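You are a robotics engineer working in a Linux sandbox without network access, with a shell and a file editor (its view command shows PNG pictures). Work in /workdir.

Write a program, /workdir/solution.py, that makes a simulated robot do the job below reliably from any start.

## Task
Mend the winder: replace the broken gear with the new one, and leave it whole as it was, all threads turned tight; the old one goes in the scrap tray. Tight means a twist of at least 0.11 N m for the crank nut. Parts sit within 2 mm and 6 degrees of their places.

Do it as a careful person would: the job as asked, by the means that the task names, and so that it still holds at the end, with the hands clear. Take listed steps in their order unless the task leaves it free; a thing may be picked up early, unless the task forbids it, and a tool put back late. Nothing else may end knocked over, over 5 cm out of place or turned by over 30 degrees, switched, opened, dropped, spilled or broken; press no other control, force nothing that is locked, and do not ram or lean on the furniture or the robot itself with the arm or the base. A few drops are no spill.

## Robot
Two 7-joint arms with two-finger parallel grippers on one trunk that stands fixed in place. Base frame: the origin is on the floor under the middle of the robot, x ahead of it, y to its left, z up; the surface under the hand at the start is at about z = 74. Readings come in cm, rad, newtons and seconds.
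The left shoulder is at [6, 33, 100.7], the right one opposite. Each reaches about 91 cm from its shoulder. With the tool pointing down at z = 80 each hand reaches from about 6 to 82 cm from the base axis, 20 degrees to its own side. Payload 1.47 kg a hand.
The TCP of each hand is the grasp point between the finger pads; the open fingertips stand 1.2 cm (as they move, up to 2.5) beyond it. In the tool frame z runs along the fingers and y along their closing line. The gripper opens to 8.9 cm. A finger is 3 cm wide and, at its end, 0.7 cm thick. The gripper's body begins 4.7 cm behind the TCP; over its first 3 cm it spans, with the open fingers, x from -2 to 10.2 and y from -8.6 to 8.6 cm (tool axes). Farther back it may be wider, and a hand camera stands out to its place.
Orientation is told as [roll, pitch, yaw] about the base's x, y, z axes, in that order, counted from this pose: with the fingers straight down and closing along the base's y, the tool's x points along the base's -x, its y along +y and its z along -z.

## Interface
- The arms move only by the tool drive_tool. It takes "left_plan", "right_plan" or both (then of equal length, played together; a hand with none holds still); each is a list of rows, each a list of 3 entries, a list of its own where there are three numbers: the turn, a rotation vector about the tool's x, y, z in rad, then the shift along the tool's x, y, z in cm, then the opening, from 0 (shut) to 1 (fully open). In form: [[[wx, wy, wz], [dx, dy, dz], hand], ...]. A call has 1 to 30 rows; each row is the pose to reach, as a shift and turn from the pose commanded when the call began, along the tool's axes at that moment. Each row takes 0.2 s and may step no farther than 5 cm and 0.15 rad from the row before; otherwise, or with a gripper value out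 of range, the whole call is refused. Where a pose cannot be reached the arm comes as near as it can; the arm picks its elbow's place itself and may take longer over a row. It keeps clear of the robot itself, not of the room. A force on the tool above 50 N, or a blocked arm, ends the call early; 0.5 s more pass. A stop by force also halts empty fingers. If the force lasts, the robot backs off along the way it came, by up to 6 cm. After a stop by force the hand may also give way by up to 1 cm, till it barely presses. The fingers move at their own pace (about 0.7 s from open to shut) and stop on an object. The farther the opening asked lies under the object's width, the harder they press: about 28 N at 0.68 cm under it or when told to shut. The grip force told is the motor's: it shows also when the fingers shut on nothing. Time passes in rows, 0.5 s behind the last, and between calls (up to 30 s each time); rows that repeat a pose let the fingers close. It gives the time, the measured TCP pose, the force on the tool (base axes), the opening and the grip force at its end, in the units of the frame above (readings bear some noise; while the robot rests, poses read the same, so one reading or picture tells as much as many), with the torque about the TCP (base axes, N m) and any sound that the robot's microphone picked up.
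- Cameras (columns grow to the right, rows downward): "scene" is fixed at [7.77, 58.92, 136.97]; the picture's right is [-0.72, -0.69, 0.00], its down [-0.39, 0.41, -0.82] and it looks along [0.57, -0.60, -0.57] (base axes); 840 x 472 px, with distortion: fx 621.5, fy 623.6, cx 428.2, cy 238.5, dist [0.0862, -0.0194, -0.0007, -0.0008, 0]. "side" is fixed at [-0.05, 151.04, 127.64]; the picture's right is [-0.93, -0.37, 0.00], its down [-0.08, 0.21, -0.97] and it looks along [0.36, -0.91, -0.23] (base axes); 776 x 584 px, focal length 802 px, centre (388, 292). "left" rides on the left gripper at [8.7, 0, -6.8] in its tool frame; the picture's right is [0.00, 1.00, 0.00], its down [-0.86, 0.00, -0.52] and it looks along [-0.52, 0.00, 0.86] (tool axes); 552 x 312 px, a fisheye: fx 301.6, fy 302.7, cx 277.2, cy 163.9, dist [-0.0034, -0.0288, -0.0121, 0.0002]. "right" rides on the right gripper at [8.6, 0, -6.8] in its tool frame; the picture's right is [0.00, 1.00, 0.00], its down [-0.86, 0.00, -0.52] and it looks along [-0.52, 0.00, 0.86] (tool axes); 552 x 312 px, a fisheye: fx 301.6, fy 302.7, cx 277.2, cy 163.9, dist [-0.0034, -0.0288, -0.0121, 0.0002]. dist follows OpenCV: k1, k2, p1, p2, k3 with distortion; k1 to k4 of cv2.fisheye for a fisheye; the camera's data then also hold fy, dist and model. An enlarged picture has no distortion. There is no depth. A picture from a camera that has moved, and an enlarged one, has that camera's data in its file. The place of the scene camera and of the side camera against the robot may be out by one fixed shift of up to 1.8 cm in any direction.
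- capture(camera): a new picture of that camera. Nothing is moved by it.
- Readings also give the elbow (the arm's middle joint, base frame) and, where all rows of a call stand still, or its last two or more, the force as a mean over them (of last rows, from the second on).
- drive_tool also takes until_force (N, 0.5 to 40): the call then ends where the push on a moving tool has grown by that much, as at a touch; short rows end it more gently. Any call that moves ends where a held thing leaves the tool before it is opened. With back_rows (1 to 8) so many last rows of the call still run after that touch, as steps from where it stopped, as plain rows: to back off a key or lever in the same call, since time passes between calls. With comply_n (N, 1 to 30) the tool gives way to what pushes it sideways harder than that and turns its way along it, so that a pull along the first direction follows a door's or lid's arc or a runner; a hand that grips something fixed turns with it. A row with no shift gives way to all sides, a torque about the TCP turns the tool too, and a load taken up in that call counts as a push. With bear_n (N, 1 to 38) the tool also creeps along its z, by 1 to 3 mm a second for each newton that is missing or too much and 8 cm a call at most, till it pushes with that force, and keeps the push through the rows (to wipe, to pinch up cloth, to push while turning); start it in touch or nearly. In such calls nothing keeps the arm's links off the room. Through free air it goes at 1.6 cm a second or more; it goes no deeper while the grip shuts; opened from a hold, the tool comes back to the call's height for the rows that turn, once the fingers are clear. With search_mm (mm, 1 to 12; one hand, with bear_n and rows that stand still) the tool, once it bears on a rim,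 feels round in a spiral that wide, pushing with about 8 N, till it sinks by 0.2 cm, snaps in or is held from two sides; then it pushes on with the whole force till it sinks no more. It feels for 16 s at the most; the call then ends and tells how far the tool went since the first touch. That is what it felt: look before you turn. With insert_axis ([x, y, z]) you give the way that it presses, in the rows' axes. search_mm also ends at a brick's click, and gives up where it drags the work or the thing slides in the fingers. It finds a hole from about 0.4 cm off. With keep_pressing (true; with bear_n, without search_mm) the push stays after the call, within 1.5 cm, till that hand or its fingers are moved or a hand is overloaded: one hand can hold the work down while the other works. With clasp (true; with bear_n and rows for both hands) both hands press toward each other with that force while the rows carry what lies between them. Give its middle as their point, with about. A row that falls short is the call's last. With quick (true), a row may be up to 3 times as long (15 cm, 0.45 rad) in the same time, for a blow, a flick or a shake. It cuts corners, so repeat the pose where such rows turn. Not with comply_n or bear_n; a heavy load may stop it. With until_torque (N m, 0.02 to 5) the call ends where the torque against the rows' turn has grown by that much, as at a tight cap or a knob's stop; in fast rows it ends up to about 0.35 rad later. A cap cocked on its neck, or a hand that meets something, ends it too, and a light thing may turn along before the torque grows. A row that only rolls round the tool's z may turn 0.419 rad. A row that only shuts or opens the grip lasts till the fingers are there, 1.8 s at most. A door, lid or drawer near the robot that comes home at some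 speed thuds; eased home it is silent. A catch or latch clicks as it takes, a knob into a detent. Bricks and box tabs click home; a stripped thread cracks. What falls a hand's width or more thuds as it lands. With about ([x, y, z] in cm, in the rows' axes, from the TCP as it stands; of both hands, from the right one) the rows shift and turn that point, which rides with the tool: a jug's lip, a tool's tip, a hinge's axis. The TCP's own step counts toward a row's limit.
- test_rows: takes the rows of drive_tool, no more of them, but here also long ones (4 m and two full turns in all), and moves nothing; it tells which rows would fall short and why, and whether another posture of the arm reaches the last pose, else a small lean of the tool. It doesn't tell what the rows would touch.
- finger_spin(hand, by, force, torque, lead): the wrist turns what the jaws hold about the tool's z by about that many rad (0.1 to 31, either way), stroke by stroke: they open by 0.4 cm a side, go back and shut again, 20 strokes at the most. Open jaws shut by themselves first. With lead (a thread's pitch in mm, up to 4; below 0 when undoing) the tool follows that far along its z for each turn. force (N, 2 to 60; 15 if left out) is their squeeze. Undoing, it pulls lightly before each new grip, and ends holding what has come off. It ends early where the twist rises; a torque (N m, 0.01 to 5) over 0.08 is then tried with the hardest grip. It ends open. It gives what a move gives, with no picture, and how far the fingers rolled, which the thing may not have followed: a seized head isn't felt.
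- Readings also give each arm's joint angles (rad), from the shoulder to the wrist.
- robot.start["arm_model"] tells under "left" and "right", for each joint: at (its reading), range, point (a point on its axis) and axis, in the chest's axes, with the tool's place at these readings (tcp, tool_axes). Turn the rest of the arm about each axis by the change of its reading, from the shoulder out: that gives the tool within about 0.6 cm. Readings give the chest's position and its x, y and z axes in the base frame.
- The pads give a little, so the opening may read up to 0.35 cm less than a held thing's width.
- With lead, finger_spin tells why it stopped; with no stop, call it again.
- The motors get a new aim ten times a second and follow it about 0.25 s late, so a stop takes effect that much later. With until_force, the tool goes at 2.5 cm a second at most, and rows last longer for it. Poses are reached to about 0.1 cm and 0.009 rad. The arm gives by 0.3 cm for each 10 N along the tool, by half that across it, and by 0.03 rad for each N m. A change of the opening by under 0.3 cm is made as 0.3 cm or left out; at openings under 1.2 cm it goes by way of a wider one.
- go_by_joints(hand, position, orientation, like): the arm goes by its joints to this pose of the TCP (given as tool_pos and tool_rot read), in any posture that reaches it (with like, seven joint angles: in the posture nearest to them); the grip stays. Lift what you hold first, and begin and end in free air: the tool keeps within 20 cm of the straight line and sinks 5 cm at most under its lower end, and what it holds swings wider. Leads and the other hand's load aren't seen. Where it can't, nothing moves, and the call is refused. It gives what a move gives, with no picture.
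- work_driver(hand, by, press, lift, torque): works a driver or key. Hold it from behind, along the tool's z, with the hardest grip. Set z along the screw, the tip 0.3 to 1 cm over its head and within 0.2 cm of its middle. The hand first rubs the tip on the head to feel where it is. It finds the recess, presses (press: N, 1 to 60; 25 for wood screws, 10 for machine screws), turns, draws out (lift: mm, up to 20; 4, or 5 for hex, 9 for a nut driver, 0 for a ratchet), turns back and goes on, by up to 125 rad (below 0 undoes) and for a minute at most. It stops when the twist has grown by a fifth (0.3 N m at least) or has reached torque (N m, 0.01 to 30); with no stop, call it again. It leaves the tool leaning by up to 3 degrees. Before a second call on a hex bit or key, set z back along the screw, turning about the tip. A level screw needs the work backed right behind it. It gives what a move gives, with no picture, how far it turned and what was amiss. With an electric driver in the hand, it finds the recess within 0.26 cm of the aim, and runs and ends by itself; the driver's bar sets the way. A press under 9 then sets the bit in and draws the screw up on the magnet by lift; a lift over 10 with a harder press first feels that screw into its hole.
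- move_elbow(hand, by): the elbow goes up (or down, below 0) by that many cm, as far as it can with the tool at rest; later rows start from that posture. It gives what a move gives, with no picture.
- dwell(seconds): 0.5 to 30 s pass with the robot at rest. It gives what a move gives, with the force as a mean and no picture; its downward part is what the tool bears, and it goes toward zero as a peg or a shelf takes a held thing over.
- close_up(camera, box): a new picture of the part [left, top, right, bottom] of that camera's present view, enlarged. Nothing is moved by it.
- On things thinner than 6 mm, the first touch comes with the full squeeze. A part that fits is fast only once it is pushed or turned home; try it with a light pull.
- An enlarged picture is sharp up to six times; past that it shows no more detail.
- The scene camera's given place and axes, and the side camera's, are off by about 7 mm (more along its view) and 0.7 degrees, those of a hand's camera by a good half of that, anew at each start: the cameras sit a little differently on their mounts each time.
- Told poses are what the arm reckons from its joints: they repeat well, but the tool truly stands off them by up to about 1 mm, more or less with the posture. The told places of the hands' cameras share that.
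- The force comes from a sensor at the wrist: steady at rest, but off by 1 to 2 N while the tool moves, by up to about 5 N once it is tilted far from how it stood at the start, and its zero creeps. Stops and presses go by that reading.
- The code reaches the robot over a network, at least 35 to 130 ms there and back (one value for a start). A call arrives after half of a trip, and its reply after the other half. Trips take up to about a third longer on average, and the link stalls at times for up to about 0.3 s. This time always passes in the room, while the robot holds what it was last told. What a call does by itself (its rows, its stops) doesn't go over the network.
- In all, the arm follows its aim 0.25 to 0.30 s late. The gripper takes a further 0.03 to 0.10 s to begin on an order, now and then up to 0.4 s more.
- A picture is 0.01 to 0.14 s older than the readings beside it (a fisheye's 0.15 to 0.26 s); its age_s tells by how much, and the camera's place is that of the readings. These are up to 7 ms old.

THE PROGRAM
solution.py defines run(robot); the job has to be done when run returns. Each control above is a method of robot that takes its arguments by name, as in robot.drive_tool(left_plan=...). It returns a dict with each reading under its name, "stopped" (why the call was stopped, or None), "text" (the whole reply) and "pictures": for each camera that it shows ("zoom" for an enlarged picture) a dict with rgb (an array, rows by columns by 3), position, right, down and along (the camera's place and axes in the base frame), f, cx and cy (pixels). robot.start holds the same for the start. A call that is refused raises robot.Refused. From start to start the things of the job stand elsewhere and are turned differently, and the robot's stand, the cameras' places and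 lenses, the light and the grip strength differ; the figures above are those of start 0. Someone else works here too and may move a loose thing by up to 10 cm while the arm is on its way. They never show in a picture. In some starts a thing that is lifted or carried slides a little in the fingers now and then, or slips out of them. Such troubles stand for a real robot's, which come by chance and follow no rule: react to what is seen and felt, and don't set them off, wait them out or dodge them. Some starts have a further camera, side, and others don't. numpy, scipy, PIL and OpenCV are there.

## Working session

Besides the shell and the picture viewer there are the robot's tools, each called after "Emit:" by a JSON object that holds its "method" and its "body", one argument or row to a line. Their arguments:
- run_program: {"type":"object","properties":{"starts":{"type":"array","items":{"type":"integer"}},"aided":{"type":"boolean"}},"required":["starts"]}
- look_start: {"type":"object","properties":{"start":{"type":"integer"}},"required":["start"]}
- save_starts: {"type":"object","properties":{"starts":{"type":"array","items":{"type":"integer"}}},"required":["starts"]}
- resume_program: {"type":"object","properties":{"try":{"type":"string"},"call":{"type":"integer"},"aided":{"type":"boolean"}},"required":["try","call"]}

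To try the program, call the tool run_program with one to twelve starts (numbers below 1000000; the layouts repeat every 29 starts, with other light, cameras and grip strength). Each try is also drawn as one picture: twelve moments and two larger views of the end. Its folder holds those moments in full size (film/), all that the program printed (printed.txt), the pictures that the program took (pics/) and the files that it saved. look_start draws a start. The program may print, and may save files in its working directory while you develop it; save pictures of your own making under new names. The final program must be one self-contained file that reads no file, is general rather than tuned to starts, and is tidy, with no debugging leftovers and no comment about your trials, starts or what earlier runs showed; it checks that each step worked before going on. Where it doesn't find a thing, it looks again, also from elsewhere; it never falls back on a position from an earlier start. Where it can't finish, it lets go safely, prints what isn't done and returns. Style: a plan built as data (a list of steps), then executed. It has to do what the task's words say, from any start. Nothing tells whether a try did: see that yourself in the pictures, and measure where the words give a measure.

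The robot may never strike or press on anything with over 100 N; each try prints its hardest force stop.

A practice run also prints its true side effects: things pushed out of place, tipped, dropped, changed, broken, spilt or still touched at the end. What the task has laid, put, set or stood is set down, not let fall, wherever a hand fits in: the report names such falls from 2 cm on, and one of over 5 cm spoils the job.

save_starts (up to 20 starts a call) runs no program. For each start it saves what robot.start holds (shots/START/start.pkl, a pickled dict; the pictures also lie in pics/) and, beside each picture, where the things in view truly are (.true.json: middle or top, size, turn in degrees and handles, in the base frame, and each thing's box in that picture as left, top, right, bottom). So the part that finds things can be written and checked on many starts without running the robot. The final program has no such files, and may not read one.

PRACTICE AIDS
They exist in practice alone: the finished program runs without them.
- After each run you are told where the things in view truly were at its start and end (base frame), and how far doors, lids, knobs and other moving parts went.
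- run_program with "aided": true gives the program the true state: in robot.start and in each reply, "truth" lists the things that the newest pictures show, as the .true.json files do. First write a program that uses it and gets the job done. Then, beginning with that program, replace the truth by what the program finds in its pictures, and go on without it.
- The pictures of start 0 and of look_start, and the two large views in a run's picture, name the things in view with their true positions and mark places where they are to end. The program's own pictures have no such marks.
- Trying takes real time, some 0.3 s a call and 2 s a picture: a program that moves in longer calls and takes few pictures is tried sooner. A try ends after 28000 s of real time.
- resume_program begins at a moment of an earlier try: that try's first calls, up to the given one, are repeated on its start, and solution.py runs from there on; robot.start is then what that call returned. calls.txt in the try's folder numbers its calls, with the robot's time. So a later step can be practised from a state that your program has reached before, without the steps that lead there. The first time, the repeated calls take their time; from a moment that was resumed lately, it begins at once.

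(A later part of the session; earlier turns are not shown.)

```bash
cd /workdir; cat src/a_geometry.py src/b_parts.py
```

```text
import collections
import contextlib
import functools
import itertools
import math

import cv2
import numpy as np
from numpy.linalg import inv as inverse
from scipy import fft
from scipy.spatial import ConvexHull
from scipy.spatial.transform import Rotation

TURN = 2 * math.pi
UP = np.array([0.0, 0.0, 1.0])


# ------------------------------------------------------------------ poses (4 x 4, cm)

def pose_of(axes=np.eye(3), position=(0, 0, 0)):
    pose = np.eye(4)
    pose[:3, :3], pose[:3, 3] = axes, position
    return pose


def rotation(vector):
    return Rotation.from_rotvec(np.array(vector, float)).as_matrix()


def rotation_vector(axes):
    return Rotation.from_matrix(axes).as_rotvec()


def placed(x=0.0, y=0.0, z=0.0, yaw=0.0):
    return pose_of(rotation(UP * yaw), (x, y, z))


def raised(pose, height):
    return placed(z=height) @ pose


def apply(pose, points):
    return np.asarray(points) @ pose[:3, :3].T + pose[:3, 3]


def wrapped(angle, period=TURN):
    return (angle + period / 2) % period - period / 2


def yaw_of(pose):
    return math.atan2(pose[1, 0] - pose[0, 1], pose[0, 0] + pose[1, 1])


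def tilt_of(pose):
    return math.acos(np.clip(pose[2, 2], -1, 1))


def levelled(pose):
    return placed(*pose[:3, 3], yaw_of(pose))


def twist(pose, origin):
    """The shift and the turn that lead from origin to pose."""
    return np.concatenate([(pose - origin)[:3, 3], rotation_vector(pose[:3, :3] @ origin[:3, :3].T)])


def distance(a, b):
    return float(np.linalg.norm(a[:3, 3] - b[:3, 3]))


def unit(vectors):
    return vectors / (np.linalg.norm(vectors, axis=-1, keepdims=True) + 1e-12)


def attitudes(limit, step, round_part):
    """The ways to tilt a thing by up to limit, about a step apart."""
    for tilt in np.linspace(0, limit, 1 + round(limit / step)):
        count = 1 if round_part else max(1, round(TURN * math.sin(tilt) / step))
        for angle in np.arange(count) * TURN / count:
            yield pose_of(rotation([tilt * math.cos(angle), tilt * math.sin(angle), 0]))


# ------------------------------------------------------------------ shapes

def circle(radius, x=0.0, y=0.0, start=0.0, end=TURN, corners=32):
    angles = np.linspace(start, end, corners, endpoint=end - start < TURN)
    return np.column_stack([x + radius * np.cos(angles), y + radius * np.sin(angles)])


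def rectangle(x0, x1, half_width, radius=0.0):
    x0, x1, y = x0 + radius, x1 - radius, half_width - radius
    centres = [(x1, y), (x0, y), (x0, -y), (x1, -y)]
    if not radius:
        return np.array(centres)
    return np.vstack([circle(radius, *centre, i * TURN / 4, (i + 1) * TURN / 4, 6)
                      for i, centre in enumerate(centres)])


def square(side):
    return rectangle(-side / 2, side / 2, side / 2)


def toothed(count, flank, phase=0.0):
    """The outline of a wheel; flank lists (radius, half thickness) from a tooth's root to its tip."""
    tooth = np.array([(r, -w) for r, w in flank] + list(flank[::-1]))
    return np.vstack([tooth @ rotation(UP * (phase + i * TURN / count))[:2, :2].T
                      for i in range(count)])


def at_height(outline, z):
    return np.column_stack([outline, np.full(len(outline), z)])


class Shape:
    """A thing's edges, which pictures show, and its convex solids, which hide and obstruct."""

    def __init__(self, spacing, cell=0.1):
        self.spacing, self.cell = spacing, cell
        self.lines = []
        self.skylines = []
        self.rounds = []
        self.solids = []

    def line(self, corners):
        legs = np.diff(corners, axis=0)
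        marks = np.concatenate([[0], np.cumsum(np.linalg.norm(legs, axis=1))])
        count = max(3, round(marks[-1] / self.spacing))
        along = (np.arange(count) + 0.5) * marks[-1] / count
        leg = np.searchsorted(marks, along) - 1
        tangents = unit(legs[leg])
        return corners[leg] + tangents * (along - marks[leg])[:, None], tangents

    def rim(self, outline, *heights):
        for z in heights:
            self.lines.append(self.line(at_height(np.vstack([outline, outline[:1]]), z)))

    def skyline(self, outline, z):
        """An upper edge that shows only on the far side, against what lies behind it."""
        self.skylines.append(self.line(at_height(np.vstack([outline, outline[:1]]), z)))

    def solid(self, outline, low, high, top=None):
        corners = np.vstack([at_height(outline, low), at_height(outline if top is None else top, high)])
        self.solids.append((corners, np.unique(ConvexHull(corners).equations.round(5), axis=0)))

    def block(self, outline, low, high):
        self.solid(outline, low, high)
        self.rim(outline, low, high)
        if len(outline) == 4:
            self.lines += [self.line(np.array([[*xy, low], [*xy, high]])) for xy in outline]

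    def round(self, radius, low, high, x=0.0, y=0.0, top=None):
        top = top or radius
        self.solid(circle(radius, x, y, corners=16), low, high, circle(top, x, y, corners=16))
        self.rounds.append((x, y, radius, low, top, high))

    def edges(self, eye):
        """Points on the edges and on the round parts' outlines as seen from eye, with their tangents."""
        lines = list(self.lines)
        for points, tangents in self.skylines:
            far = np.sum(np.cross(tangents, UP) * (eye - points), axis=1) < 0
            lines.append((points[far], tangents[far]))
        for x, y, radius, low, top, high in self.rounds:
            towards = math.atan2(eye[1] - y, eye[0] - x)
            ratio = (radius + (top - radius) * (eye[2] - low) / (high - low)) / math.hypot(eye[0] - x, eye[1] - y, 1e-6)
            if abs(ratio) < 0.9:
                for angle in (towards - math.acos(ratio), towards + math.acos(ratio)):
                    c, s = math.cos(angle), math.sin(angle)
                    lines.append(self.line(np.array([[x + radius * c, y + radius * s, low],
                                                     [x + top * c, y + top * s, high]])))
        return np.vstack([p for p, _ in lines]), np.vstack([t for _, t in lines])

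    def hides(self, points, eye, margin):
        """Which points lie behind or inside a solid grown by margin (all in the shape's own frame)."""
        hidden = np.zeros(len(points), bool)
        for _, planes in self.solids:
            start = points @ planes[:, :3].T + planes[:, 3] - margin
            slope = (eye - points) @ planes[:, :3].T
            crossing = -start / np.where(np.abs(slope) < 1e-9, 1e-9, slope)
            enter = np.where(slope < 0, crossing, 0).max(axis=1)
            leave = np.where(slope < 0, 1, crossing).min(axis=1)
            hidden |= np.maximum(enter, 0) < np.minimum(leave, 1)
        return hidden

    def cores(self):
        """Points well inside the solids."""
        return np.vstack([0.7 * corners + 0.3 * corners.mean(axis=0) for corners, _ in self.solids])

    def cloud(self):
        """Points spread over the solids, to test them against obstacles."""
        points = []
        for corners, planes in self.solids:
            ticks = [np.linspace(a, b, 1 + math.ceil((b - a) / 1.2)) for a, b in zip(corners.min(0), corners.max(0))]
            lattice = np.stack(np.meshgrid(*ticks), axis=-1).reshape(-1, 3)
            points += [corners, lattice[np.all(lattice @ planes[:, :3].T + planes[:, 3] < 1e-3, axis=1)]]
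        return np.vstack(points)


# ------------------------------------------------------------------ the parts, each with its foot at z = 0

PINS = [(3.8, 3.8), (3.8, -3.8), (-11.38, 3.3), (-11.38, -3.3)]
IDLER_X, PINION_X = -6.04, -9.58


def base_shape():
    shape = Shape(0.2, 0.4)
    shape.solid(rectangle(-13.75, 5.4, 5.4, 1.2), 0, 1.65)
    shape.rim(rectangle(-13.75, 5.4, 5.4, 1.2), 1.65)
    for x, y in PINS:
        shape.solid(circle(0.5, x, y, corners=8), 1.8, 3.05)
        shape.solid(circle(0.3, x, y, corners=8), 3.05, 3.75)
        shape.rim(circle(0.5, x, y), 3.05)
        shape.rim(circle(0.2, x, y), 3.75)
    shape.rim(circle(0.9), 1.86)
    shape.solid(circle(0.39, corners=12), 1.9, 5.3)
    shape.rim(circle(0.4), 5.3)
    shape.round(0.3, 5.3, 6.4)
    shape.rim(circle(0.2), 6.5)
    shape.rim(circle(0.38, IDLER_X), 2.9)
    shape.rim(circle(0.37, PINION_X), 5.15)
    shape.solid(rectangle(-15.0, -14.5, 0.2), 3.0, 9.0)
    shape.solid(rectangle(-15.0, -14.5, 0.8), 9.0, 10.6)
    return shape


def blurred_gear_shape():
    shape = Shape(0.3, 0.4)
    shape.round(4.05, 0, 1.0)
    shape.rim(circle(4.05), 0)
    shape.skyline(circle(4.0), 1.0)
    shape.round(1.0, 1.0, 3.2)
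    return shape


def gear_shape():
    shape = Shape(0.13, 0.065)
    shape.rim(toothed(32, [(3.68, 0.21), (4.0, 0.15), (4.24, 0.06)]), 1.0)
    shape.solid(circle(3.7), 0, 1.0)
    shape.round(1.09, 1.0, 1.88)
    shape.rim(circle(1.09), 1.88)
    shape.block(square(1.4), 1.9, 3.26)
    shape.rim(circle(0.43), 3.28)
    return shape


def idler_shape():
    shape = Shape(0.13)
    shape.rim(toothed(16, [(1.68, 0.21), (2.0, 0.15), (2.24, 0.06)], TURN / 32), 1.0)
    shape.solid(circle(1.7), 0, 1.0)
    return shape


def pinion_shape():
    shape = Shape(0.1)
    shape.rim(toothed(12, [(1.18, 0.21), (1.5, 0.15), (1.74, 0.06)]), 1.0)
    shape.solid(circle(1.2), 0, 1.0)
    shape.round(1.09, 1.0, 1.88)
    shape.rim(circle(1.09), 1.88)
    shape.block(square(1.4), 1.9, 3.26)
    shape.rim(circle(0.43), 3.28)
    return shape


def guard_shape():
    shape = Shape(0.2, 0.25)
    outline = rectangle(-12.38, 4.8, 4.8, 1.0)
    shape.solid(outline, 0, 0.3)
    shape.rim(outline, 0)
    shape.skyline(outline, 0.3)
    shape.solid(rectangle(-5.29, -4.29, 2.0), 0.3, 1.8)
    shape.rim(rectangle(-5.29, -4.29, 2.0), 1.75)
    for x, y in PINS:
        shape.rim(circle(0.4, x, y), 0.3)
    for x in (0, PINION_X):
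        shape.rim(circle(1.2, x), 0.3)
    return shape


def crank_shape():
    shape = Shape(0.1)
    neck = math.asin(0.9 / 1.4)
    outline = np.vstack([circle(1.4, 0, 0, neck, TURN - neck), circle(0.9, 3.9, 0, -TURN / 4, TURN / 4, 12)])
    shape.rim(outline, 0.07, 1.14)
    shape.rim(square(1.46), 0.05, 1.15)
    shape.round(1.4, 0.06, 1.14)
    shape.round(0.9, 0.06, 1.14, 3.9)
    shape.solid(rectangle(0, 3.9, 0.9), 0.06, 1.14)
    shape.round(0.75, 1.6, 3.7, 3.9)
    shape.round(0.75, 3.7, 4.2, 3.9, top=0.45)
    shape.skyline(circle(0.45, 3.9), 4.2)
    return shape


def nut_shape():
    shape = Shape(0.06, 0.07)
    shape.round(1.08, 0.38, 1.3)
    shape.solid(circle(0.7, corners=12), 0, 1.4)
    shape.solid(circle(1.03, corners=16), 1.3, 1.4)
    shape.rim(circle(1.08), 0.38)
    shape.rim(circle(1.03), 1.4)
    shape.rim(circle(0.33), *3 * (0, 1.4))  # counted thrice: the bore tells best which way up it lies
    shape.rim(circle(0.42), 0)
    shape.rim(circle(0.71), 0, 0.37)
    return shape


def cone_shape():
    shape = Shape(0.18, 0.14)
    shape.round(2.1, 0, 1.7)
    shape.rim(circle(2.1), 0)
    shape.solid(circle(3.6, corners=24), 1.7, 1.9)
    shape.rim(circle(3.61, corners=48), 1.68)
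    shape.skyline(circle(3.61, corners=48), 1.9)
    shape.round(2.1, 1.9, 9.1, top=1.5)
    shape.rim(circle(2.1), 1.9)
    shape.rim(circle(1.5), 9.1)
    shape.solid(circle(1.5, corners=16), 9.1, 9.5, circle(1.2, corners=16))
    shape.rim(circle(1.2), 9.5)
    return shape


def tray_shape():
    shape = Shape(0.3, 0.25)
    shape.skyline(rectangle(-5.8, 5.8, 5.6, 1.0), 1.9)
    shape.rim(rectangle(-5.5, 5.5, 5.3, 0.8), 1.95)
    shape.rim(rectangle(-5.75, 5.75, 5.55, 1.0), 0.1)
    shape.solid(rectangle(-5.75, 5.75, 5.55, 1.0), 0, 0.4)
    for side in (-1, 1):
        shape.solid(rectangle(-0.1, 0.1, 5.3) + (side * 5.65, 0), 0, 1.9)
        shape.solid(rectangle(-5.5, 5.5, 0.1) + (0, side * 5.45), 0, 1.9)
    return shape


def board_shape():
    shape = Shape(0.8, 0.7)
    shape.solid(rectangle(-33, 33, 12), 0, 0.8)
    shape.rim(rectangle(-33, 33, 12), 0)
    shape.skyline(rectangle(-33, 33, 12), 0.8)
    return shape


def tip_length(opening):
    """How far the fingertips stand beyond the TCP."""
    return float(np.interp(opening, [0, 1.2, 2.2, 4, 6, 7.5, 8.9], [2.41, 2.5, 2.52, 2.41, 2.13, 1.75, 1.24]))


@functools.lru_cache
def finger_shape(opening):
    """Both fingers, in the tool's frame."""
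    shape, tip = Shape(1.0), tip_length(opening)
    for side in (-1, 1):
        for half_width, inner, outer, back, front in [(1.5, 0, 0.72, -5.0, 0), (1.2, 0.6, 1.3, -6.0, -1.4),
                                                      (1.4, 0.6, 2.2, -8.0, -3.9)]:
            outline = rectangle(-half_width, half_width, (outer - inner) / 2) + (0, side * (opening + inner + outer) / 2)
            shape.solid(outline, tip + back, tip + front)
    return shape


@functools.lru_cache
def palm_shape(opening):
    """The fingers' links, the gripper's body, the camera and the wrist, in the tool's frame."""
    shape, outer = Shape(1.0), min(opening / 2 + 5, 8.6)
    for side in (-1, 1):
        link, knuckle = rectangle(-0.8, 0.8, 1.5) + (0, side * (outer - 1.5)), square(1.6) + (0, side * (opening / 2 + 1.5))
        shape.solid(link, -4.7, -2.5, knuckle)
        shape.solid(link, -9.0, -4.7)
    shape.solid(rectangle(-3.8, 3.8, 5.2), -14.0, -4.7, rectangle(-2.2, 2.2, 5.2))
    shape.solid(rectangle(-5.8, -2.8, 1.9), -12.5, -6.8)
    shape.solid(rectangle(6.6, 11.0, 1.8), -11.0, -4.7)
    shape.solid(circle(5.6, corners=12), -23.0, -14.0)
    shape.solid(circle(12.5, corners=16), -23.5, -23.0)
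    return shape
```

```bash
cd /workdir; cat src/c_vision.py
```

```text
# ------------------------------------------------------------------ pictures, fitting and searching

HUES = {
    "red": lambda r, g, b: r > 1.9 * g,
    "yellow": lambda r, g, b: (g > 1.7 * b) & (r < 1.7 * g),
    "pale": lambda r, g, b: (g > 80) & (g > 0.88 * b) & (g < 1.55 * b) & (r < 1.3 * g),
    "any": lambda r, g, b: r > 0,
}
MOUNT_SIGMA = (0.2, 0.2, 0.2, 0.002, 0.002, 0.002)


class Body:
    """A shape at a pose. Its riders move with it. Sigma tells how far a fit may move it along and
    about the given axes; score is the share of its visible edges that the last fit found."""

    def __init__(self, shape, pose=np.eye(4), sigma=None, axes=np.eye(3), riders=()):
        self.shape, self.pose = shape, pose.copy()
        self.sigma, self.axes = sigma, axes
        self.riders = list(riders)
        self.score = self.seen = 0.0

    @property
    def evidence(self):
        """How many more of its edge points were found than chance would give."""
        return self.seen * (self.score - 0.3)

    def members(self):
        return [self, *self.riders]

    def corners(self):
        return np.vstack([apply(member.pose, corners) for member in self.members() for corners, _ in member.shape.solids])

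    def middle(self):
        corners = self.corners()
        return (corners.min(axis=0) + corners.max(axis=0)) / 2

    def move_to(self, pose):
        change = pose @ inverse(self.pose)
        for member in self.members():
            member.pose = change @ member.pose

    def trial(self, pose, sigma=None, axes=np.eye(3)):
        """A copy of it at another pose."""
        copy = Body(self.shape, self.pose, sigma, axes, [Body(rider.shape, rider.pose) for rider in self.riders])
        copy.move_to(pose)
        return copy

    def holds(self, points, margin=0.0):
        """Which points lie inside it."""
        return self.hides(points, points, margin)

    def hides(self, points, eye, margin=-0.02):
        hidden = np.zeros(len(points), bool)
        for member in self.members():
            into = inverse(member.pose)
            hidden |= member.shape.hides(apply(into, points), apply(into, eye), margin)
        return hidden

    def edges(self, eye):
        """The edge points that it does not hide from eye itself, and their tangents."""
        points, tangents = [], []
        for member in self.members():
            own_points, own_tangents = member.shape.edges(apply(inverse(member.pose), eye))
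            points.append(apply(member.pose, own_points))
            tangents.append(own_tangents @ member.pose[:3, :3].T)
        points, tangents = np.vstack(points), np.vstack(tangents)
        shown = ~self.hides(points, eye)
        return points[shown], tangents[shown]


class View:
    """One picture of a hand's camera. The mount is the camera's true place within its told one."""

    def __init__(self, picture, told, mount, fingers):
        self.rgb = np.asarray(picture["rgb"])
        self.tones = cv2.GaussianBlur(np.sqrt(self.rgb.astype(np.float32) / 255 + 0.02), (0, 0), 0.8)
        self.grain = max(float(np.median(np.linalg.norm(np.diff(self.tones, axis=1), axis=2))), 0.0012)
        self.focal = np.array([picture["f"], picture.get("fy", picture["f"])])
        self.centre = np.array([picture["cx"], picture["cy"]]) - 0.5
        self.fisheye = picture["dist"] if picture.get("model") == "fisheye" else None
        self.told, self.mount, self.fingers = told, mount, fingers
        covered = np.zeros(self.rgb.shape[:2], np.uint8)
        for corners, _ in fingers.shape.solids:
            cv2.fillConvexPoly(covered, cv2.convexHull(self.project(apply(fingers.pose, corners)).astype(np.int32)), 1)
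        self.open = cv2.erode(1 - covered, np.ones((7, 7)), borderValue=0).astype(np.float32)

    @property
    def pose(self):
        return self.told @ self.mount

    @property
    def eye(self):
        return self.pose[:3, 3]

    def project(self, points):
        local = apply(inverse(self.pose), points)
        if self.fisheye is None:
            plane = np.clip(local[..., :2] / np.maximum(local[..., 2:], 1e-3), -8, 8)
        else:
            radius = np.linalg.norm(local[..., :2], axis=-1, keepdims=True) + 1e-9
            angle = np.minimum(np.arctan2(radius, local[..., 2:]), 1.35)
            bend = 1 + sum(k * angle ** (2 * i + 2) for i, k in enumerate(self.fisheye))
            plane = local[..., :2] / radius * angle * bend
        return plane * self.focal + self.centre

    def sample(self, image, pixels):
        return cv2.remap(image, pixels.astype(np.float32), None, cv2.INTER_LINEAR, borderMode=cv2.BORDER_REPLICATE)

    def shows(self, points, others=()):
        pixels = self.project(points)
        shown = np.all((pixels > 4) & (pixels < np.array(self.rgb.shape[1::-1]) - 5), axis=1)
        for body, margin in [(self.fingers, 0.06)] + [(body, 0.0) for body in others]:
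            shown[shown] = ~body.hides(points[shown], self.eye, margin)
        return shown

    def share(self, hue, points):
        """The share of the points (along the last axis but one) at which the picture has that hue."""
        colours = cv2.remap(cv2.blur(self.rgb, (3, 3)), self.project(points).reshape(-1, points.shape[-2], 2).astype(np.float32),
                            None, cv2.INTER_LINEAR)
        return HUES[hue](*np.moveaxis(colours + 8.0, -1, 0)).mean(axis=-1).reshape(points.shape[:-2])

    def from_above(self, grid, z, cell):
        """The picture laid onto the level plane z, and which of the grid's cells it covers."""
        pixels = self.project(np.dstack([grid, np.full(grid.shape[:2], z)]))
        shrink = cell * self.focal[0] / max(self.eye[2] - z, 5.0)
        tones = cv2.GaussianBlur(self.tones, (0, 0), max(0.3 * shrink, 0.1))
        return self.sample(tones, pixels), self.sample(self.open, pixels) > 0.99

    def match(self, points, tangents, reach):
        """For each edge point: the offset (cm) to the picture's best edge within reach across it, the
        way that offset runs in space, how clear that edge is, and the pixels to a cm."""
        pixels = self.project(points)
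        jacobian = np.stack([self.project(points + 0.01 * axis) - pixels for axis in np.eye(3)], axis=2) / 0.01
        along = unit(np.einsum("nij,nj->ni", jacobian, tangents))
        across = along[:, ::-1] * (1, -1)
        gradient = np.einsum("ni,nij->nj", across, jacobian)
        scale = np.linalg.norm(gradient, axis=1) + 1e-6
        span = int(reach * np.median(scale)) + 4
        steps = np.arange(-span, span + 1)
        line = pixels[:, None] + steps[None, :, None] * across[:, None]
        side = along[:, None] * np.clip(scale * 0.04, 1, 2.5)[:, None, None]
        before, middle, after = (self.sample(self.tones, line + k * side) for k in (-1, 0, 1))
        profile = (before + middle + after) / 3
        strength = np.linalg.norm(profile[:, 2:] - profile[:, :-2], axis=2) / 2
        skew = np.linalg.norm(after - before, axis=2)[:, 2:-2] / (2 * np.linalg.norm(side, axis=2) + 1e-6)
        low, peak, high = strength[:, :-2], strength[:, 1:-1], strength[:, 2:]
        offsets = steps[2:-2] + np.clip((high - low) / (2 * np.maximum(2 * peak - low - high, 1e-9)), -0.5, 0.5)
        clear = peak ** 2 / (peak ** 2 + (2.5 * self.grain) ** 2 + 4 * skew ** 2) * (peak >= low) * (peak > high)
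        width = np.maximum(reach * scale, 1.5)[:, None]
        merit = clear * (peak / (peak.max(axis=1, keepdims=True) + 1e-9)) ** 0.3 * np.exp(-2 * (offsets / width) ** 2)
        best = (np.arange(len(points)), merit.argmax(axis=1))
        return offsets[best] / scale, unit(gradient), clear[best], scale


def fit(body, views, others=(), reach=0.35, mount=None):
    """Moves the body till its edges lie on those in the pictures, looking for them within a shrinking
    reach (cm). A camera's mount, if given, is moved too."""
    prior, axes = body.pose.copy(), np.kron(np.eye(2), body.axes)
    stiffness = np.diag(np.array([*body.sigma, *MOUNT_SIGMA], float) ** -2)
    stiffness[:6, :6] = axes @ stiffness[:6, :6] @ axes.T
    for reach in np.geomspace(reach, 0.05, 1 + math.ceil(2 * math.log(reach / 0.05))):
        edges, total = [], 0
        for view in views:
            points, tangents = body.edges(view.eye)
            shown, total = view.shows(points, others), total + len(points)
            if shown.sum() > 2:
                edges.append((view, apply(inverse(body.pose), points[shown]), tangents[shown] @ body.pose[:3, :3]))
        for _ in range(3):
            gone = np.concatenate([twist(body.pose, prior), np.zeros(6) if mount is None else twist(mount, np.eye(4))])
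            normal, pull, hits = stiffness.copy(), -stiffness @ gone, []
            for view, points, tangents in edges:
                points = apply(body.pose, points)
                offset, way, clear, scale = view.match(points, tangents @ body.pose[:3, :3].T, reach)
                width = np.maximum(reach, 1.5 / scale)
                weight = clear * np.maximum(1 - (offset / width) ** 2, 0) ** 2 / width ** 2
                camera = -view.pose[:3, :3] * (view.mount is mount)
                rows = np.hstack([way, np.cross(points - body.pose[:3, 3], way),
                                  way @ camera, np.cross(points - view.eye, way) @ camera])
                normal += rows.T @ (rows * weight[:, None])
                pull += rows.T @ (offset * weight)
                hits.extend(clear * (np.abs(offset) < np.maximum(0.04, 1.2 / scale)))
            step = np.linalg.solve(normal, pull)
            body.move_to(pose_of(rotation(step[3:6]) @ body.pose[:3, :3], body.pose[:3, 3] + step[:3]))
            body.score, body.seen = sum(hits) / max(len(hits), min(0.4 * total, 150 * len(views)), 1), len(hits)
            if mount is not None:
                mount[:] = mount @ pose_of(rotation(step[9:]), step[6:9])
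    return body


def best_of(bodies):
    return max(bodies, key=lambda body: body.score)


def edge_directions(view, grid, z, cell):
    """The doubled direction of the edges in a picture laid onto the plane z, as a complex field."""
    tones, covered = view.from_above(grid, z, cell)
    slope = cv2.Sobel(tones, cv2.CV_32F, 1, 0) + 1j * cv2.Sobel(tones, cv2.CV_32F, 0, 1)
    doubled = -np.sum(slope ** 2, axis=2)
    real, imaginary, energy = (cv2.GaussianBlur(layer * covered, (0, 0), 0.9)
                               for layer in (doubled.real, doubled.imag, np.sum(np.abs(slope) ** 2, axis=2)))
    return (real + 1j * imaginary) / (energy + (16 * view.grain) ** 2)


def search(body, views, span, period=TURN, count=4, allowed=None, coarseness=1):
    """The poses at which the body's edges best match the pictures, when it is shifted level by up to
    span and turned about the vertical within period; each with its merit, the best first."""
    middle, cell = body.middle(), min(body.shape.cell * coarseness, max(body.shape.cell, 0.45))
    radius = np.linalg.norm((body.corners() - middle)[:, :2], axis=1).max()
    size = fft.next_fast_len(int(2 * (span + radius + 1) / cell))
    ticks = (np.arange(size) - size // 2) * cell
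    grid = np.dstack(np.meshgrid(ticks + middle[0], ticks + middle[1]))
    yaws = np.arange(0, period, 1.6 * cell / radius) if period else [0.0]
    turns = [placed(*middle) @ placed(yaw=yaw) @ placed(*-middle) for yaw in yaws]
    fields, merits = {}, []
    for turn in turns:
        turned, spectrum, votes = body.trial(turn @ body.pose), 0, 0
        for view in views:
            points, tangents = turned.edges(view.eye)
            levels = np.round((points[:, 2] - middle[2]) / 2)
            heights = middle[2] + 2 * levels
            here, ahead = (view.eye + (p - view.eye) * ((heights - view.eye[2]) / (p[:, 2] - view.eye[2]))[:, None]
                           for p in (points, points + 0.01 * tangents))
            direction = np.exp(2j * np.arctan2((ahead - here)[:, 1], (ahead - here)[:, 0]))
            column, row = np.round((here - middle)[:, :2] / cell).astype(int).T % size
            for level in np.unique(levels):
                if (view, level) not in fields:
                    fields[view, level] = fft.fft2(edge_directions(view, grid, middle[2] + 2 * level, cell))
                template, chosen = np.zeros((size, size), np.complex64), levels == level
                template[row[chosen], column[chosen]] = direction[chosen]
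                spectrum = spectrum + fields[view, level] * np.conj(fft.fft2(template))
                votes += np.count_nonzero(template)
        merits.append(fft.ifft2(spectrum).real / votes)
    merits = np.array(merits) * (np.abs(grid - middle[:2]).max(axis=2) <= span)
    if allowed:
        merits *= allowed(grid)
    found = []
    for _ in range(count):
        k, row, column = np.unravel_index(merits.argmax(), merits.shape)
        found.append((float(merits[k, row, column]), placed(ticks[column], ticks[row]) @ turns[k] @ body.pose))
        alike = np.abs(wrapped(np.array(yaws) - yaws[k], period or TURN)) < 0.15
        merits[np.ix_(alike, np.abs(ticks - ticks[row]) < 5 * cell, np.abs(ticks - ticks[column]) < 5 * cell)] = 0
    return found
```

```bash
cd /workdir; cat src/d_hand.py src/e_bench.py
```

```text
# ------------------------------------------------------------------ the hands

DOWN = pose_of(np.diag([-1.0, 1.0, -1.0]))
WIDEST = 8.88
LONGEST = 63.0


class Failure(Exception):
    """The job cannot be finished."""


class Trouble(Exception):
    """Something went wrong that a new look and another attempt may mend."""


class OutOfReach(Trouble):
    """An arm fell short of a pose."""


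def yaw_and_lean(tool):
    upright = tool @ DOWN
    yaw = yaw_of(upright)
    return yaw, rotation_vector(rotation(-UP * yaw) @ upright[:3, :3])


def leaning(pitch):
    """The tool pointing down, but pitched about its closing line; above 0 that lifts its camera."""
    return DOWN @ pose_of(rotation([0, pitch, 0]))


def backed(tool, length):
    return tool @ placed(z=-length)


def between(start, end, step, turn_step=0.12):
    """Poses from just after start to end, in even steps."""
    turn = rotation_vector(start[:3, :3].T @ end[:3, :3])
    count = max(1, math.ceil(distance(start, end) / step), math.ceil(np.linalg.norm(turn) / turn_step))
    return [pose_of(start[:3, :3] @ rotation(turn * share), start[:3, 3] + (end - start)[:3, 3] * share)
            for share in np.arange(1, count + 1) / count]


class Hand:
    """One arm: its readings, the pose last commanded (aim), its camera, and what it holds."""

    def __init__(self, robot, name):
        self.robot, self.name, self.readings = robot, name, robot.start
        self.aim, self.width = self.pose, WIDEST
        self.held, self.grasp, self.held_width = None, None, 0.0
        arm, picture = robot.start["arm_model"][name], robot.start["pictures"][name]
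        self.shoulder = np.array(robot.start["chest position"]) + arm["point"][0]
        self.wrist_sign = -np.sign(np.dot(arm["axis"][6], np.array(arm["tool_axes"])[:, 2]))
        axes = Rotation.from_matrix(np.column_stack([picture["right"], picture["down"], picture["along"]]))
        self.camera = inverse(self.pose) @ pose_of(axes.as_matrix(), picture["position"])
        self.mount, self.calibrated = np.eye(4), False
        self.missed, self.stalled = [], False
        self.first_view = self.view_of(picture)

    @property
    def pose(self):
        axes = Rotation.from_euler("xyz", self.readings[self.name + "_tool_rot"]).as_matrix()
        return pose_of(axes, self.readings[self.name + "_tool_pos"]) @ DOWN

    @property
    def opening(self):
        return self.readings[self.name + "_opening"]

    @property
    def force(self):
        return np.array(self.readings[self.name + "_ft_force"])

    @property
    def joints(self):
        return self.readings[self.name + "_joint angles"]

    @property
    def cramped(self):
        swing, lift, roll = self.joints[:3]
        return self.stalled or abs(swing) + abs(roll) > 2.4 or (lift < -0.25 and abs(roll) > 0.3)

    def azimuth(self, tool):
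        x, y, _ = apply(tool, (0, 0, -27)) - self.shoulder
        return math.atan2(y, x)

    def wrist(self, tool):
        """How far the last joint stands from its lower stop at that pose; a full turn brings the upper."""
        return (yaw_and_lean(tool)[0] - self.azimuth(tool)) % TURN

    def yaw_to(self, tool):
        """The turn about the vertical that brings the tool there without crossing the last joint's stop."""
        told = math.pi + self.wrist_sign * self.joints[6]
        now = told + wrapped(self.wrist(self.aim) - told)
        return self.wrist(tool) - now + self.azimuth(tool) - self.azimuth(self.aim)

    def stretch(self, tool):
        """How far the wrist stands from the shoulder at that pose."""
        flange = apply(tool, (0, 0, -24.7)) - self.shoulder
        along = flange @ tool[:3, 2]
        return math.hypot(along, math.sqrt(flange @ flange - along ** 2) - 7.6)

    def drawn_in(self, tool):
        """That pose, moved level towards the shoulder if the arm is too short for it."""
        inwards = unit((self.shoulder - tool[:3, 3]) * (1, 1, 0))
        return placed(*inwards * 1.1 * max(0, self.stretch(tool) - LONGEST)) @ tool

    def reaches(self, tool):
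        return (26 < self.stretch(tool) < LONGEST and 0.5 < self.wrist(tool) < TURN - 0.5
                and all(np.linalg.norm(twist(tool, pose) * (1, 1, 1, 20, 20, 20)) > 3.5 for pose in self.missed))

    def hull(self, opening=None):
        """Points of the hand and of what it holds, in the tool's frame."""
        opening = round(self.opening, 1) if opening is None else opening
        clouds = [palm_shape(opening).cloud, finger_shape(opening).cloud]
        return np.vstack(clouds + ([apply(self.grasp, self.held.shape.cloud)] if self.held else []))

    def note(self, reply):
        self.readings = reply
        if self.held:
            self.held.move_to(self.pose @ self.grasp)
            if self.opening < self.held_width - 0.45 or "left the tool" in (reply["stopped"] or ""):
                part, self.held, self.aim = self.held, None, self.pose
                part.found = part.sure = False
                raise Trouble(f"the {part.name} slipped out of the {self.name} hand")

    def play(self, poses, **options):
        steps = [inverse(self.aim) @ pose for pose in poses]
        rows = [[rotation_vector(step[:3, :3]).tolist(), step[:3, 3].tolist(), self.width / WIDEST] for step in steps]
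        reply = self.robot.drive_tool(**{self.name + "_plan": rows}, **options)
        self.note(reply)
        return reply

    def feel_in(self):
        """Bears down lightly and feels round till what it holds sinks onto its guide."""
        self.play([self.aim], bear_n=5, search_mm=2, insert_axis=(-self.aim[2, :3]).tolist())
        self.aim = self.pose

    def drive(self, poses, **options):
        """Plays up to 30 poses; False if a touch ended it early."""
        start, reply = self.aim, self.play(poses, **options)
        end, pose = poses[-1], self.pose
        if reply["stopped"] and "row's line" in reply["stopped"]:
            way = unit((end - start)[:3, 3])
            line = min([start, *poses], key=lambda row: distance(row, pose))
            self.aim = pose_of(line[:3, :3], line[:3, 3] + way * (way @ (pose - line)[:3, 3]))
        elif reply["stopped"]:
            self.aim = pose
            raise Trouble(f"the {self.name} arm was stopped: {reply['stopped']}")
        elif distance(pose, end) > (0.25 if "out of reach" in reply["text"] else 1):
            self.aim, self.stalled = pose, True
            self.missed.append(end)
            raise OutOfReach(f"the {self.name} arm fell short")
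        elif np.linalg.norm(self.force) < 1.8:
            self.aim = pose_of(rotation(0.3 * rotation_vector(pose[:3, :3] @ end[:3, :3].T)) @ end[:3, :3],
                               0.7 * end[:3, 3] + 0.3 * pose[:3, 3])
        else:
            self.aim = end
        return not reply["stopped"]

    def follow(self, poses, **options):
        while poses:
            turned = np.cumsum([np.linalg.norm(rotation_vector(a[:3, :3].T @ b[:3, :3]))
                                for a, b in zip([self.aim, *poses], poses[:30])])
            count = int(np.sum(turned < 2.6))
            if not self.drive(poses[:count], **options):
                return False
            poses = poses[count:]
        return True

    def glide(self, goal, step=1.5, **options):
        return self.follow(between(self.aim, goal, step), **options)

    def open_to(self, width):
        if abs(width - self.width) > 0.01 or abs(width - self.opening) > 0.3:
            self.width = width
            self.drive([self.aim])

    def hold(self, part, grasp):
        """Notes that the part now lies in the fingers, at grasp in the tool's frame."""
        self.held, self.grasp, self.held_width = part, grasp, self.opening
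        part.move_to(self.pose @ grasp)

    def let_go(self, width):
        self.held = None
        self.open_to(width)

    def repose(self):
        """Keeps the tool's pose, but takes the posture in which the shoulder swings freely ahead."""
        self.stalled = False
        self.note(self.robot.go_by_joints(hand=self.name, position=self.readings[self.name + "_tool_pos"],
                                          orientation=self.readings[self.name + "_tool_rot"],
                                          like=[0, 0.3, 0, self.joints[3], 0, *self.joints[5:]]))
        self.aim = self.pose

    def spin(self, **options):
        reply = self.robot.finger_spin(hand=self.name, **options)
        self.note(reply)
        self.aim, self.width = self.pose, self.opening
        return reply["stopped"] or "", reply["fingers rolled"]

    def view_of(self, picture):
        return View(picture, self.pose @ self.camera, self.mount, Body(finger_shape(self.opening), self.pose))

    def picture(self, points=None):
        """A new picture, enlarged on the given points."""
        if points is None:
            reply = self.robot.capture(camera=self.name)
        else:
            lens = self.first_view
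            pixels = lens.project(apply(lens.told @ inverse(self.pose @ self.camera), points))
            limits = np.array(lens.rgb.shape[1::-1])
            low, high = np.clip(pixels.min(axis=0) - 12, 0, limits), np.clip(pixels.max(axis=0) + 12, 0, limits)
            size = np.minimum(np.clip((high - low).max(), 120, 420), limits)
            corner = np.clip((low + high - size) / 2, 0, limits - size)
            reply = self.robot.close_up(camera=self.name, box=[int(v) for v in (*corner, *(corner + size))])
        return self.view_of(reply["pictures"][self.name if points is None else "zoom"])


# ------------------------------------------------------------------ the room

class Terrain:
    """The height of everything known on the table; behind the board it rises, as the leaflet does."""

    CELL = 0.4
    GRID = np.dstack(np.meshgrid(np.arange(0, 120, CELL), np.arange(-90, 90, CELL)))

    def __init__(self, board, bodies):
        behind = (self.GRID - board.pose[:2, 3]) @ board.pose[:2, 1] - 16.5
        ramp = board.pose[2, 3] + np.clip(1.9 * behind, 0, 30)
        tops = np.zeros(ramp.shape, np.float32)
        solids = [apply(body.pose, corners) for body in [board, *bodies] for corners, _ in body.shape.solids]
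        for corners in sorted(solids, key=lambda corners: corners[:, 2].max()):
            cv2.fillConvexPoly(tops, cv2.convexHull(self.cells(corners)), float(corners[:, 2].max()))
        self.heights = {0: np.maximum(tops, ramp).astype(np.float32)}

    def cells(self, points):
        cells = np.round((points[..., :2] - self.GRID[0, 0]) / self.CELL)
        return np.clip(cells, 0, np.array(self.GRID.shape[1::-1]) - 1).astype(np.int32)

    def height(self, points, margin=0.0):
        """The greatest height within margin of each point."""
        reach = round(margin / self.CELL)
        if reach not in self.heights:
            disc = cv2.getStructuringElement(cv2.MORPH_ELLIPSE, (2 * reach + 1, 2 * reach + 1))
            self.heights[reach] = cv2.dilate(self.heights[0], disc)
        cells = self.cells(np.asarray(points))
        return self.heights[reach][cells[..., 1], cells[..., 0]]

    def clearance(self, points, margin=1.2):
        return float(np.min(points[:, 2] - self.height(points, margin)))

    def above(self, tool, hull, gap=0.9, least=0.0):
        """The tool's pose raised till the hull clears everything by gap."""
        return raised(tool, max(least, gap - self.clearance(apply(tool, hull))))

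    def route(self, hand, goal):
        """Poses from the hand's aim to goal that pass over everything, and no higher than they must."""
        start, hull, step = hand.aim, hand.hull(), 2.2 if hand.held else 3.5
        (yaw, lean), (_, goal_lean), turn = yaw_and_lean(start), yaw_and_lean(goal), hand.yaw_to(goal)
        count = math.ceil(max(1, distance(start, goal) / step, (abs(turn) + np.linalg.norm(goal_lean - lean)) / 0.12))
        line = [pose_of(rotation(UP * (yaw + turn * share)) @ rotation(lean + (goal_lean - lean) * share),
                        start[:3, 3] + (goal - start)[:3, 3] * share) @ DOWN for share in np.linspace(0, 1, count + 1)]
        line = [hand.drawn_in(pose) for pose in line]
        needed = [self.above(pose, hull, gap=0.8)[2, 3] for pose in line]
        poses = [start]
        for i, pose in enumerate(line):
            height = min(max(needed[:i + 2]), max(needed[max(i - 1, 0):]))
            if i or height > start[2, 3] + 0.1:
                poses += between(poses[-1], raised(pose, height - pose[2, 3]), step + 0.3, 0.125)
        return poses[1:] + between(poses[-1], goal, step)


# ------------------------------------------------------------------ the things on the table

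TABLE = 74.0
BLURRED_GEAR = blurred_gear_shape()
RESTING = (0.5, 0.5, 0.01, 0.001, 0.001, 0.2)
LEVEL = (0.5, 0.5, 0.5, 0.001, 0.001, 0.2)
LOOSE = (0.5, 0.5, 0.3, 0.1, 0.1, 0.2)
TUMBLED = (1.0, 1.0, 1.0, 0.3, 0.3, 0.3)
SHIFTED_IN_HAND = (0.1, 0.03, 0.1, 0.002, 0.002, 0.01)
TIPPED_IN_HAND = (0.1, 0.03, 0.1, 0.01, 0.05, 0.01)

# Where the fingertips go on an upright part, in how many equal ways, and how wide it is there.
Grip = collections.namedtuple("Grip", "x height yaw ways width")
# A place to take a part in any attitude, across its axis or endwise.
Pinch = collections.namedtuple("Pinch", "x height endwise width")
# The tool's pose in a part's frame, the part's width there, and how awkward that hold is.
Grasp = collections.namedtuple("Grasp", "pose width drawback")


class Part(Body):
    """A thing of the job. It looks the same after a turn by period (0 if round). On the winder its
    foot lies at seat, and it is free of its guides once the foot is above entry. After a fall it may
    be tilted as far as tumble says. The fingers open to spread before they take it."""

    def __init__(self, name, shape, period, hue="any", teeth=0, seat=(0, 0, 0), entry=0.0, tumble=(0, 1),
                 spread=0.0, grip=None, pinches=()):
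        super().__init__(shape)
        self.name, self.period, self.hue, self.teeth = name, period, hue, teeth
        self.seat, self.entry = placed(*seat), entry
        self.attitudes = list(attitudes(*tumble, period < TURN))
        self.spread, self.grip, self.pinches = spread, grip, pinches
        self.found = self.sure = False

    @property
    def toppled(self):
        return bool(self.pinches) and tilt_of(self.pose) > 0.9

    def attempt(self, pose, sigma, axes=None):
        """A copy to be fitted from pose; a round part keeps its turn about its own axis."""
        return self.trial(pose, sigma if self.period else (*sigma[:5], 1e-4), pose[:3, :3] if axes is None else axes)

    def grasps(self):
        """The grasps by its grip, straight and pitched about the closing line."""
        grip = self.grip
        for pitch, way in itertools.product((0, 0.2, -0.2, 0.35, -0.35, 0.5, -0.5), range(grip.ways)):
            tips = placed(grip.x, 0, grip.height + 1.1 * math.tan(abs(pitch)), grip.yaw + way * TURN / grip.ways)
            yield Grasp(backed(tips @ leaning(pitch), tip_length(grip.width)), grip.width, abs(pitch))

    def pinch_grasps(self):
        """The grasps that close level on its pinches, as it lies."""
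        (x, y, z), hand = self.pose[:3, 2], (finger_shape(self.spread), palm_shape(self.spread))
        standing = abs(z) > 0.95
        for pinch in (pinch for pinch in self.pinches if not pinch.endwise or abs(z) < 0.35):
            middle = apply(self.pose, (pinch.x, 0, pinch.height))
            yaws = math.atan2(y, x) + pinch.endwise * TURN / 4 + np.arange(0, TURN, TURN / (24 if standing else 2))
            pitches = (-0.5, 0, 0.5) if standing else np.arange(-0.5, 1.0, 0.2)
            for yaw, pitch, aside, depth in itertools.product(yaws, pitches, (0, 0.6, -0.6, 1, -1), (1.0, 0.6, 0.3)):
                tool = placed(*middle, yaw) @ leaning(pitch) @ placed(aside, 0, depth - tip_length(pinch.width))
                pose = inverse(self.pose) @ tool
                if not any(Body(shape, pose).holds(self.shape.cloud, 0.1).any() for shape in hand):
                    yield Grasp(pose, pinch.width, 2 + pitch ** 2 + 2 * aside ** 2 - 1.5 * depth)


class Bench:
    """What is known of the board and the things on it. The parts on the winder ride on its base."""

    def __init__(self):
        gear = dict(period=TURN / 4, teeth=32, seat=(0, 0, 1.85), entry=6.5, tumble=(0.9, 0.22),
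                    spread=3.2, grip=Grip(0, 2.15, 0, 4, 1.41))
        self.parts = {part.name: part for part in [
            Part("winder", base_shape(), TURN),
            Part("scrap tray", tray_shape(), TURN / 2),
            Part("idler", idler_shape(), TURN / 16, seat=(IDLER_X, 0, 1.85)),
            Part("pinion", pinion_shape(), TURN / 4, teeth=12, seat=(PINION_X, 0, 1.85)),
            Part("broken gear", gear_shape(), hue="yellow", **gear),
            Part("new gear", gear_shape(), hue="pale", **gear),
            Part("guard", guard_shape(), TURN, "pale", seat=(0, 0, 3.05), entry=6.5, tumble=(0.66, 0.22),
                 spread=2.8, grip=Grip(-4.79, 0.65, TURN / 4, 2, 1.01)),
            Part("crank", crank_shape(), TURN, "red", seat=(0, 0, 3.78), entry=6.5, tumble=(math.pi, 0.52),
                 spread=3.4, grip=Grip(3.1, 0.25, 0, 2, 1.76), pinches=[Pinch(3.9, 2.9, False, 1.5), Pinch(1.0, 0.6, True, 1.1)]),
            Part("nut", nut_shape(), 0, "yellow", seat=(0, 0, 5.35), entry=6.5, tumble=(math.pi, 0.39),
                 spread=3.4, grip=Grip(0, 0.28, 0, 12, 2.04), pinches=[Pinch(0, 0.8, False, 2.04), Pinch(0, 0.7, True, 1.4)]),
            Part("cone", cone_shape(), 0, "pale", seat=(PINION_X, 0, 3.78), entry=5.2, tumble=(1.85, 0.26),
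                 spread=6.0, grip=Grip(0, 5.45, 0, 12, 3.59), pinches=[Pinch(0, 5.6, False, 3.75)])]}
        self.board = Body(board_shape(), placed(60, 0, TABLE, -TURN / 4), (2, 2, 0.02, 0.001, 0.001, 0.2))
        self.base, self.tray = self.parts["winder"], self.parts["scrap tray"]
        for part in self.parts.values():
            if part.seat[2, 3] and part.name != "new gear":
                part.move_to(part.seat)
                self.mount(part)
                part.found = part.sure = True

    def mount(self, part):
        self.unmount(part)
        self.base.riders.append(part)

    def unmount(self, part):
        self.base.riders = [rider for rider in self.base.riders if rider is not part]

    def others(self, *parts):
        """The found things but these, each standing for itself alone."""
        left_out = [member for part in parts if part for member in part.members()]
        return [Body(part.shape, part.pose) for part in self.parts.values() if part.found and part not in left_out]

    def terrain(self, *without):
        return Terrain(self.board, self.others(*without))

    def on_board(self, points, margin=0.0):
        x, y, _ = np.abs(apply(inverse(self.board.pose), points)).T
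        return (x < 33 - margin) & (y < 12 - margin)

    def on_table(self, points):
        """Which points lie over the stretch of table about the board, in front of the leaflet."""
        x, y = np.moveaxis((points[..., :2] - self.board.pose[:2, 3]) @ self.board.pose[:2, :2], -1, 0)
        return (np.abs(x) < 50) & (y > -36) & (y < 17)

    def in_tray(self, part):
        x, y, z = apply(inverse(self.tray.pose), part.pose[:3, 3])
        return self.tray.found and part is not self.tray and max(abs(x), abs(y)) < 5.5

    def resting(self, part, pose):
        """That pose laid flat on the tray, the board or the table, whichever lies under its middle."""
        flat = part.trial(levelled(pose))
        middle = flat.middle()
        level = self.board.pose[2, 3] + 0.8 * self.on_board(middle)
        if part is not self.tray and self.in_tray(flat):
            level = self.tray.pose[2, 3] + 0.4
        return placed(*pose[:2, 3], level, yaw_of(pose))

    def has_room(self, part, pose):
        """Whether the part could be about at that pose without lying in the table or in another thing."""
        cores = apply(pose, part.shape.cores)
        inside = sum(other.holds(cores) for other in self.others(part)) > 0
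        return np.mean(inside) < 0.25 and cores[:, 2].min() > self.board.pose[2, 3] - 1.5 and self.on_table(pose[:3, 3])

    def seats(self, part):
        """The poses in which the part sits on the winder, its first one first."""
        seat = self.base.pose @ part.seat
        wheel = {"new gear": "idler", "crank": "new gear", "cone": "pinion"}.get(part.name)
        if wheel:
            turn = yaw_of(inverse(self.base.pose) @ self.parts[wheel].pose)
            turn, period = (-turn / 2, TURN / 32) if wheel == "idler" else (turn, TURN / 4)
            seat = seat @ placed(yaw=wrapped(turn - yaw_of(part.seat), period))
        ways = {"new gear": 4, "cone": 4, "nut": 12}.get(part.name, 1)
        return [seat @ placed(yaw=way * TURN / ways) for way in range(ways)]

    def off_seat(self, part):
        """How far the part lies from its seat: sideways, upwards, and by its tilt."""
        relative = inverse(self.base.pose @ part.seat) @ part.pose
        return math.hypot(*relative[:2, 3]), relative[2, 3], tilt_of(relative)

    def is_seated(self, part):
        heights = apply(inverse(self.base.pose @ part.seat) @ part.pose, part.shape.cloud)[:, 2] - part.shape.cloud[:, 2]
        return self.off_seat(part)[0] < 0.4 and np.abs(heights).max() < 0.55

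    def spots(self, part):
        """Free places to lay the part down, first those that are near and not behind anything tall."""
        guard, table = self.parts["guard"], self.board.pose[2, 3]
        kept_free = itertools.islice(self.spots(guard), 1) if part is not guard and guard in self.base.riders else []
        terrain = Terrain(self.board, self.others(part) + [Body(guard.shape, pose) for pose in kept_free])
        outline = Body(part.shape).corners()
        middle = placed(*-(outline.min(axis=0) + outline.max(axis=0))[:2] / 2)
        yaws = [yaw_of(part.pose)] + [yaw_of(self.board.pose) + k * TURN / 4 for k in range(4) if part.period == TURN]
        tall = [other for other in self.parts.values() if other.found and other is not part
                and other not in self.base.members() and "cone" in (part.name, other.name)]
        home, options = part.trial(self.base.pose @ part.seat).middle(), []
        for place in apply(self.board.pose, [(x, y, 0) for x in range(-32, 33, 2) for y in range(-22, 11, 2)]):
            if all(np.linalg.norm((other.middle() - place)[:2]) > 15 for other in tall):
                hurdle = terrain.height(np.linspace(home, place, 20), np.ptp(outline[:, 1]) / 2 + 1).max() - table
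                cost = np.linalg.norm((place - self.base.middle())[:2]) + 12 * (not self.on_board(place)) + 3 * max(hurdle, 8)
                options += [(cost + 2 * abs(wrapped(yaw - yaws[0])), placed(*place, yaw) @ middle) for yaw in yaws]
        for _, pose in sorted(options, key=lambda option: option[0]):
            points = apply(pose, part.shape.cloud)
            lift = 0.8 * self.on_board(points, -2.0 if part is guard else 0.5).all()
            if (terrain.height(points, 1.2).max() < table + lift + 0.1 and terrain.height(points, 2.8).max() < table + 0.9
                    and apply(inverse(self.board.pose), points)[:, 1].min() > -27):
                yield raised(pose, lift)
```

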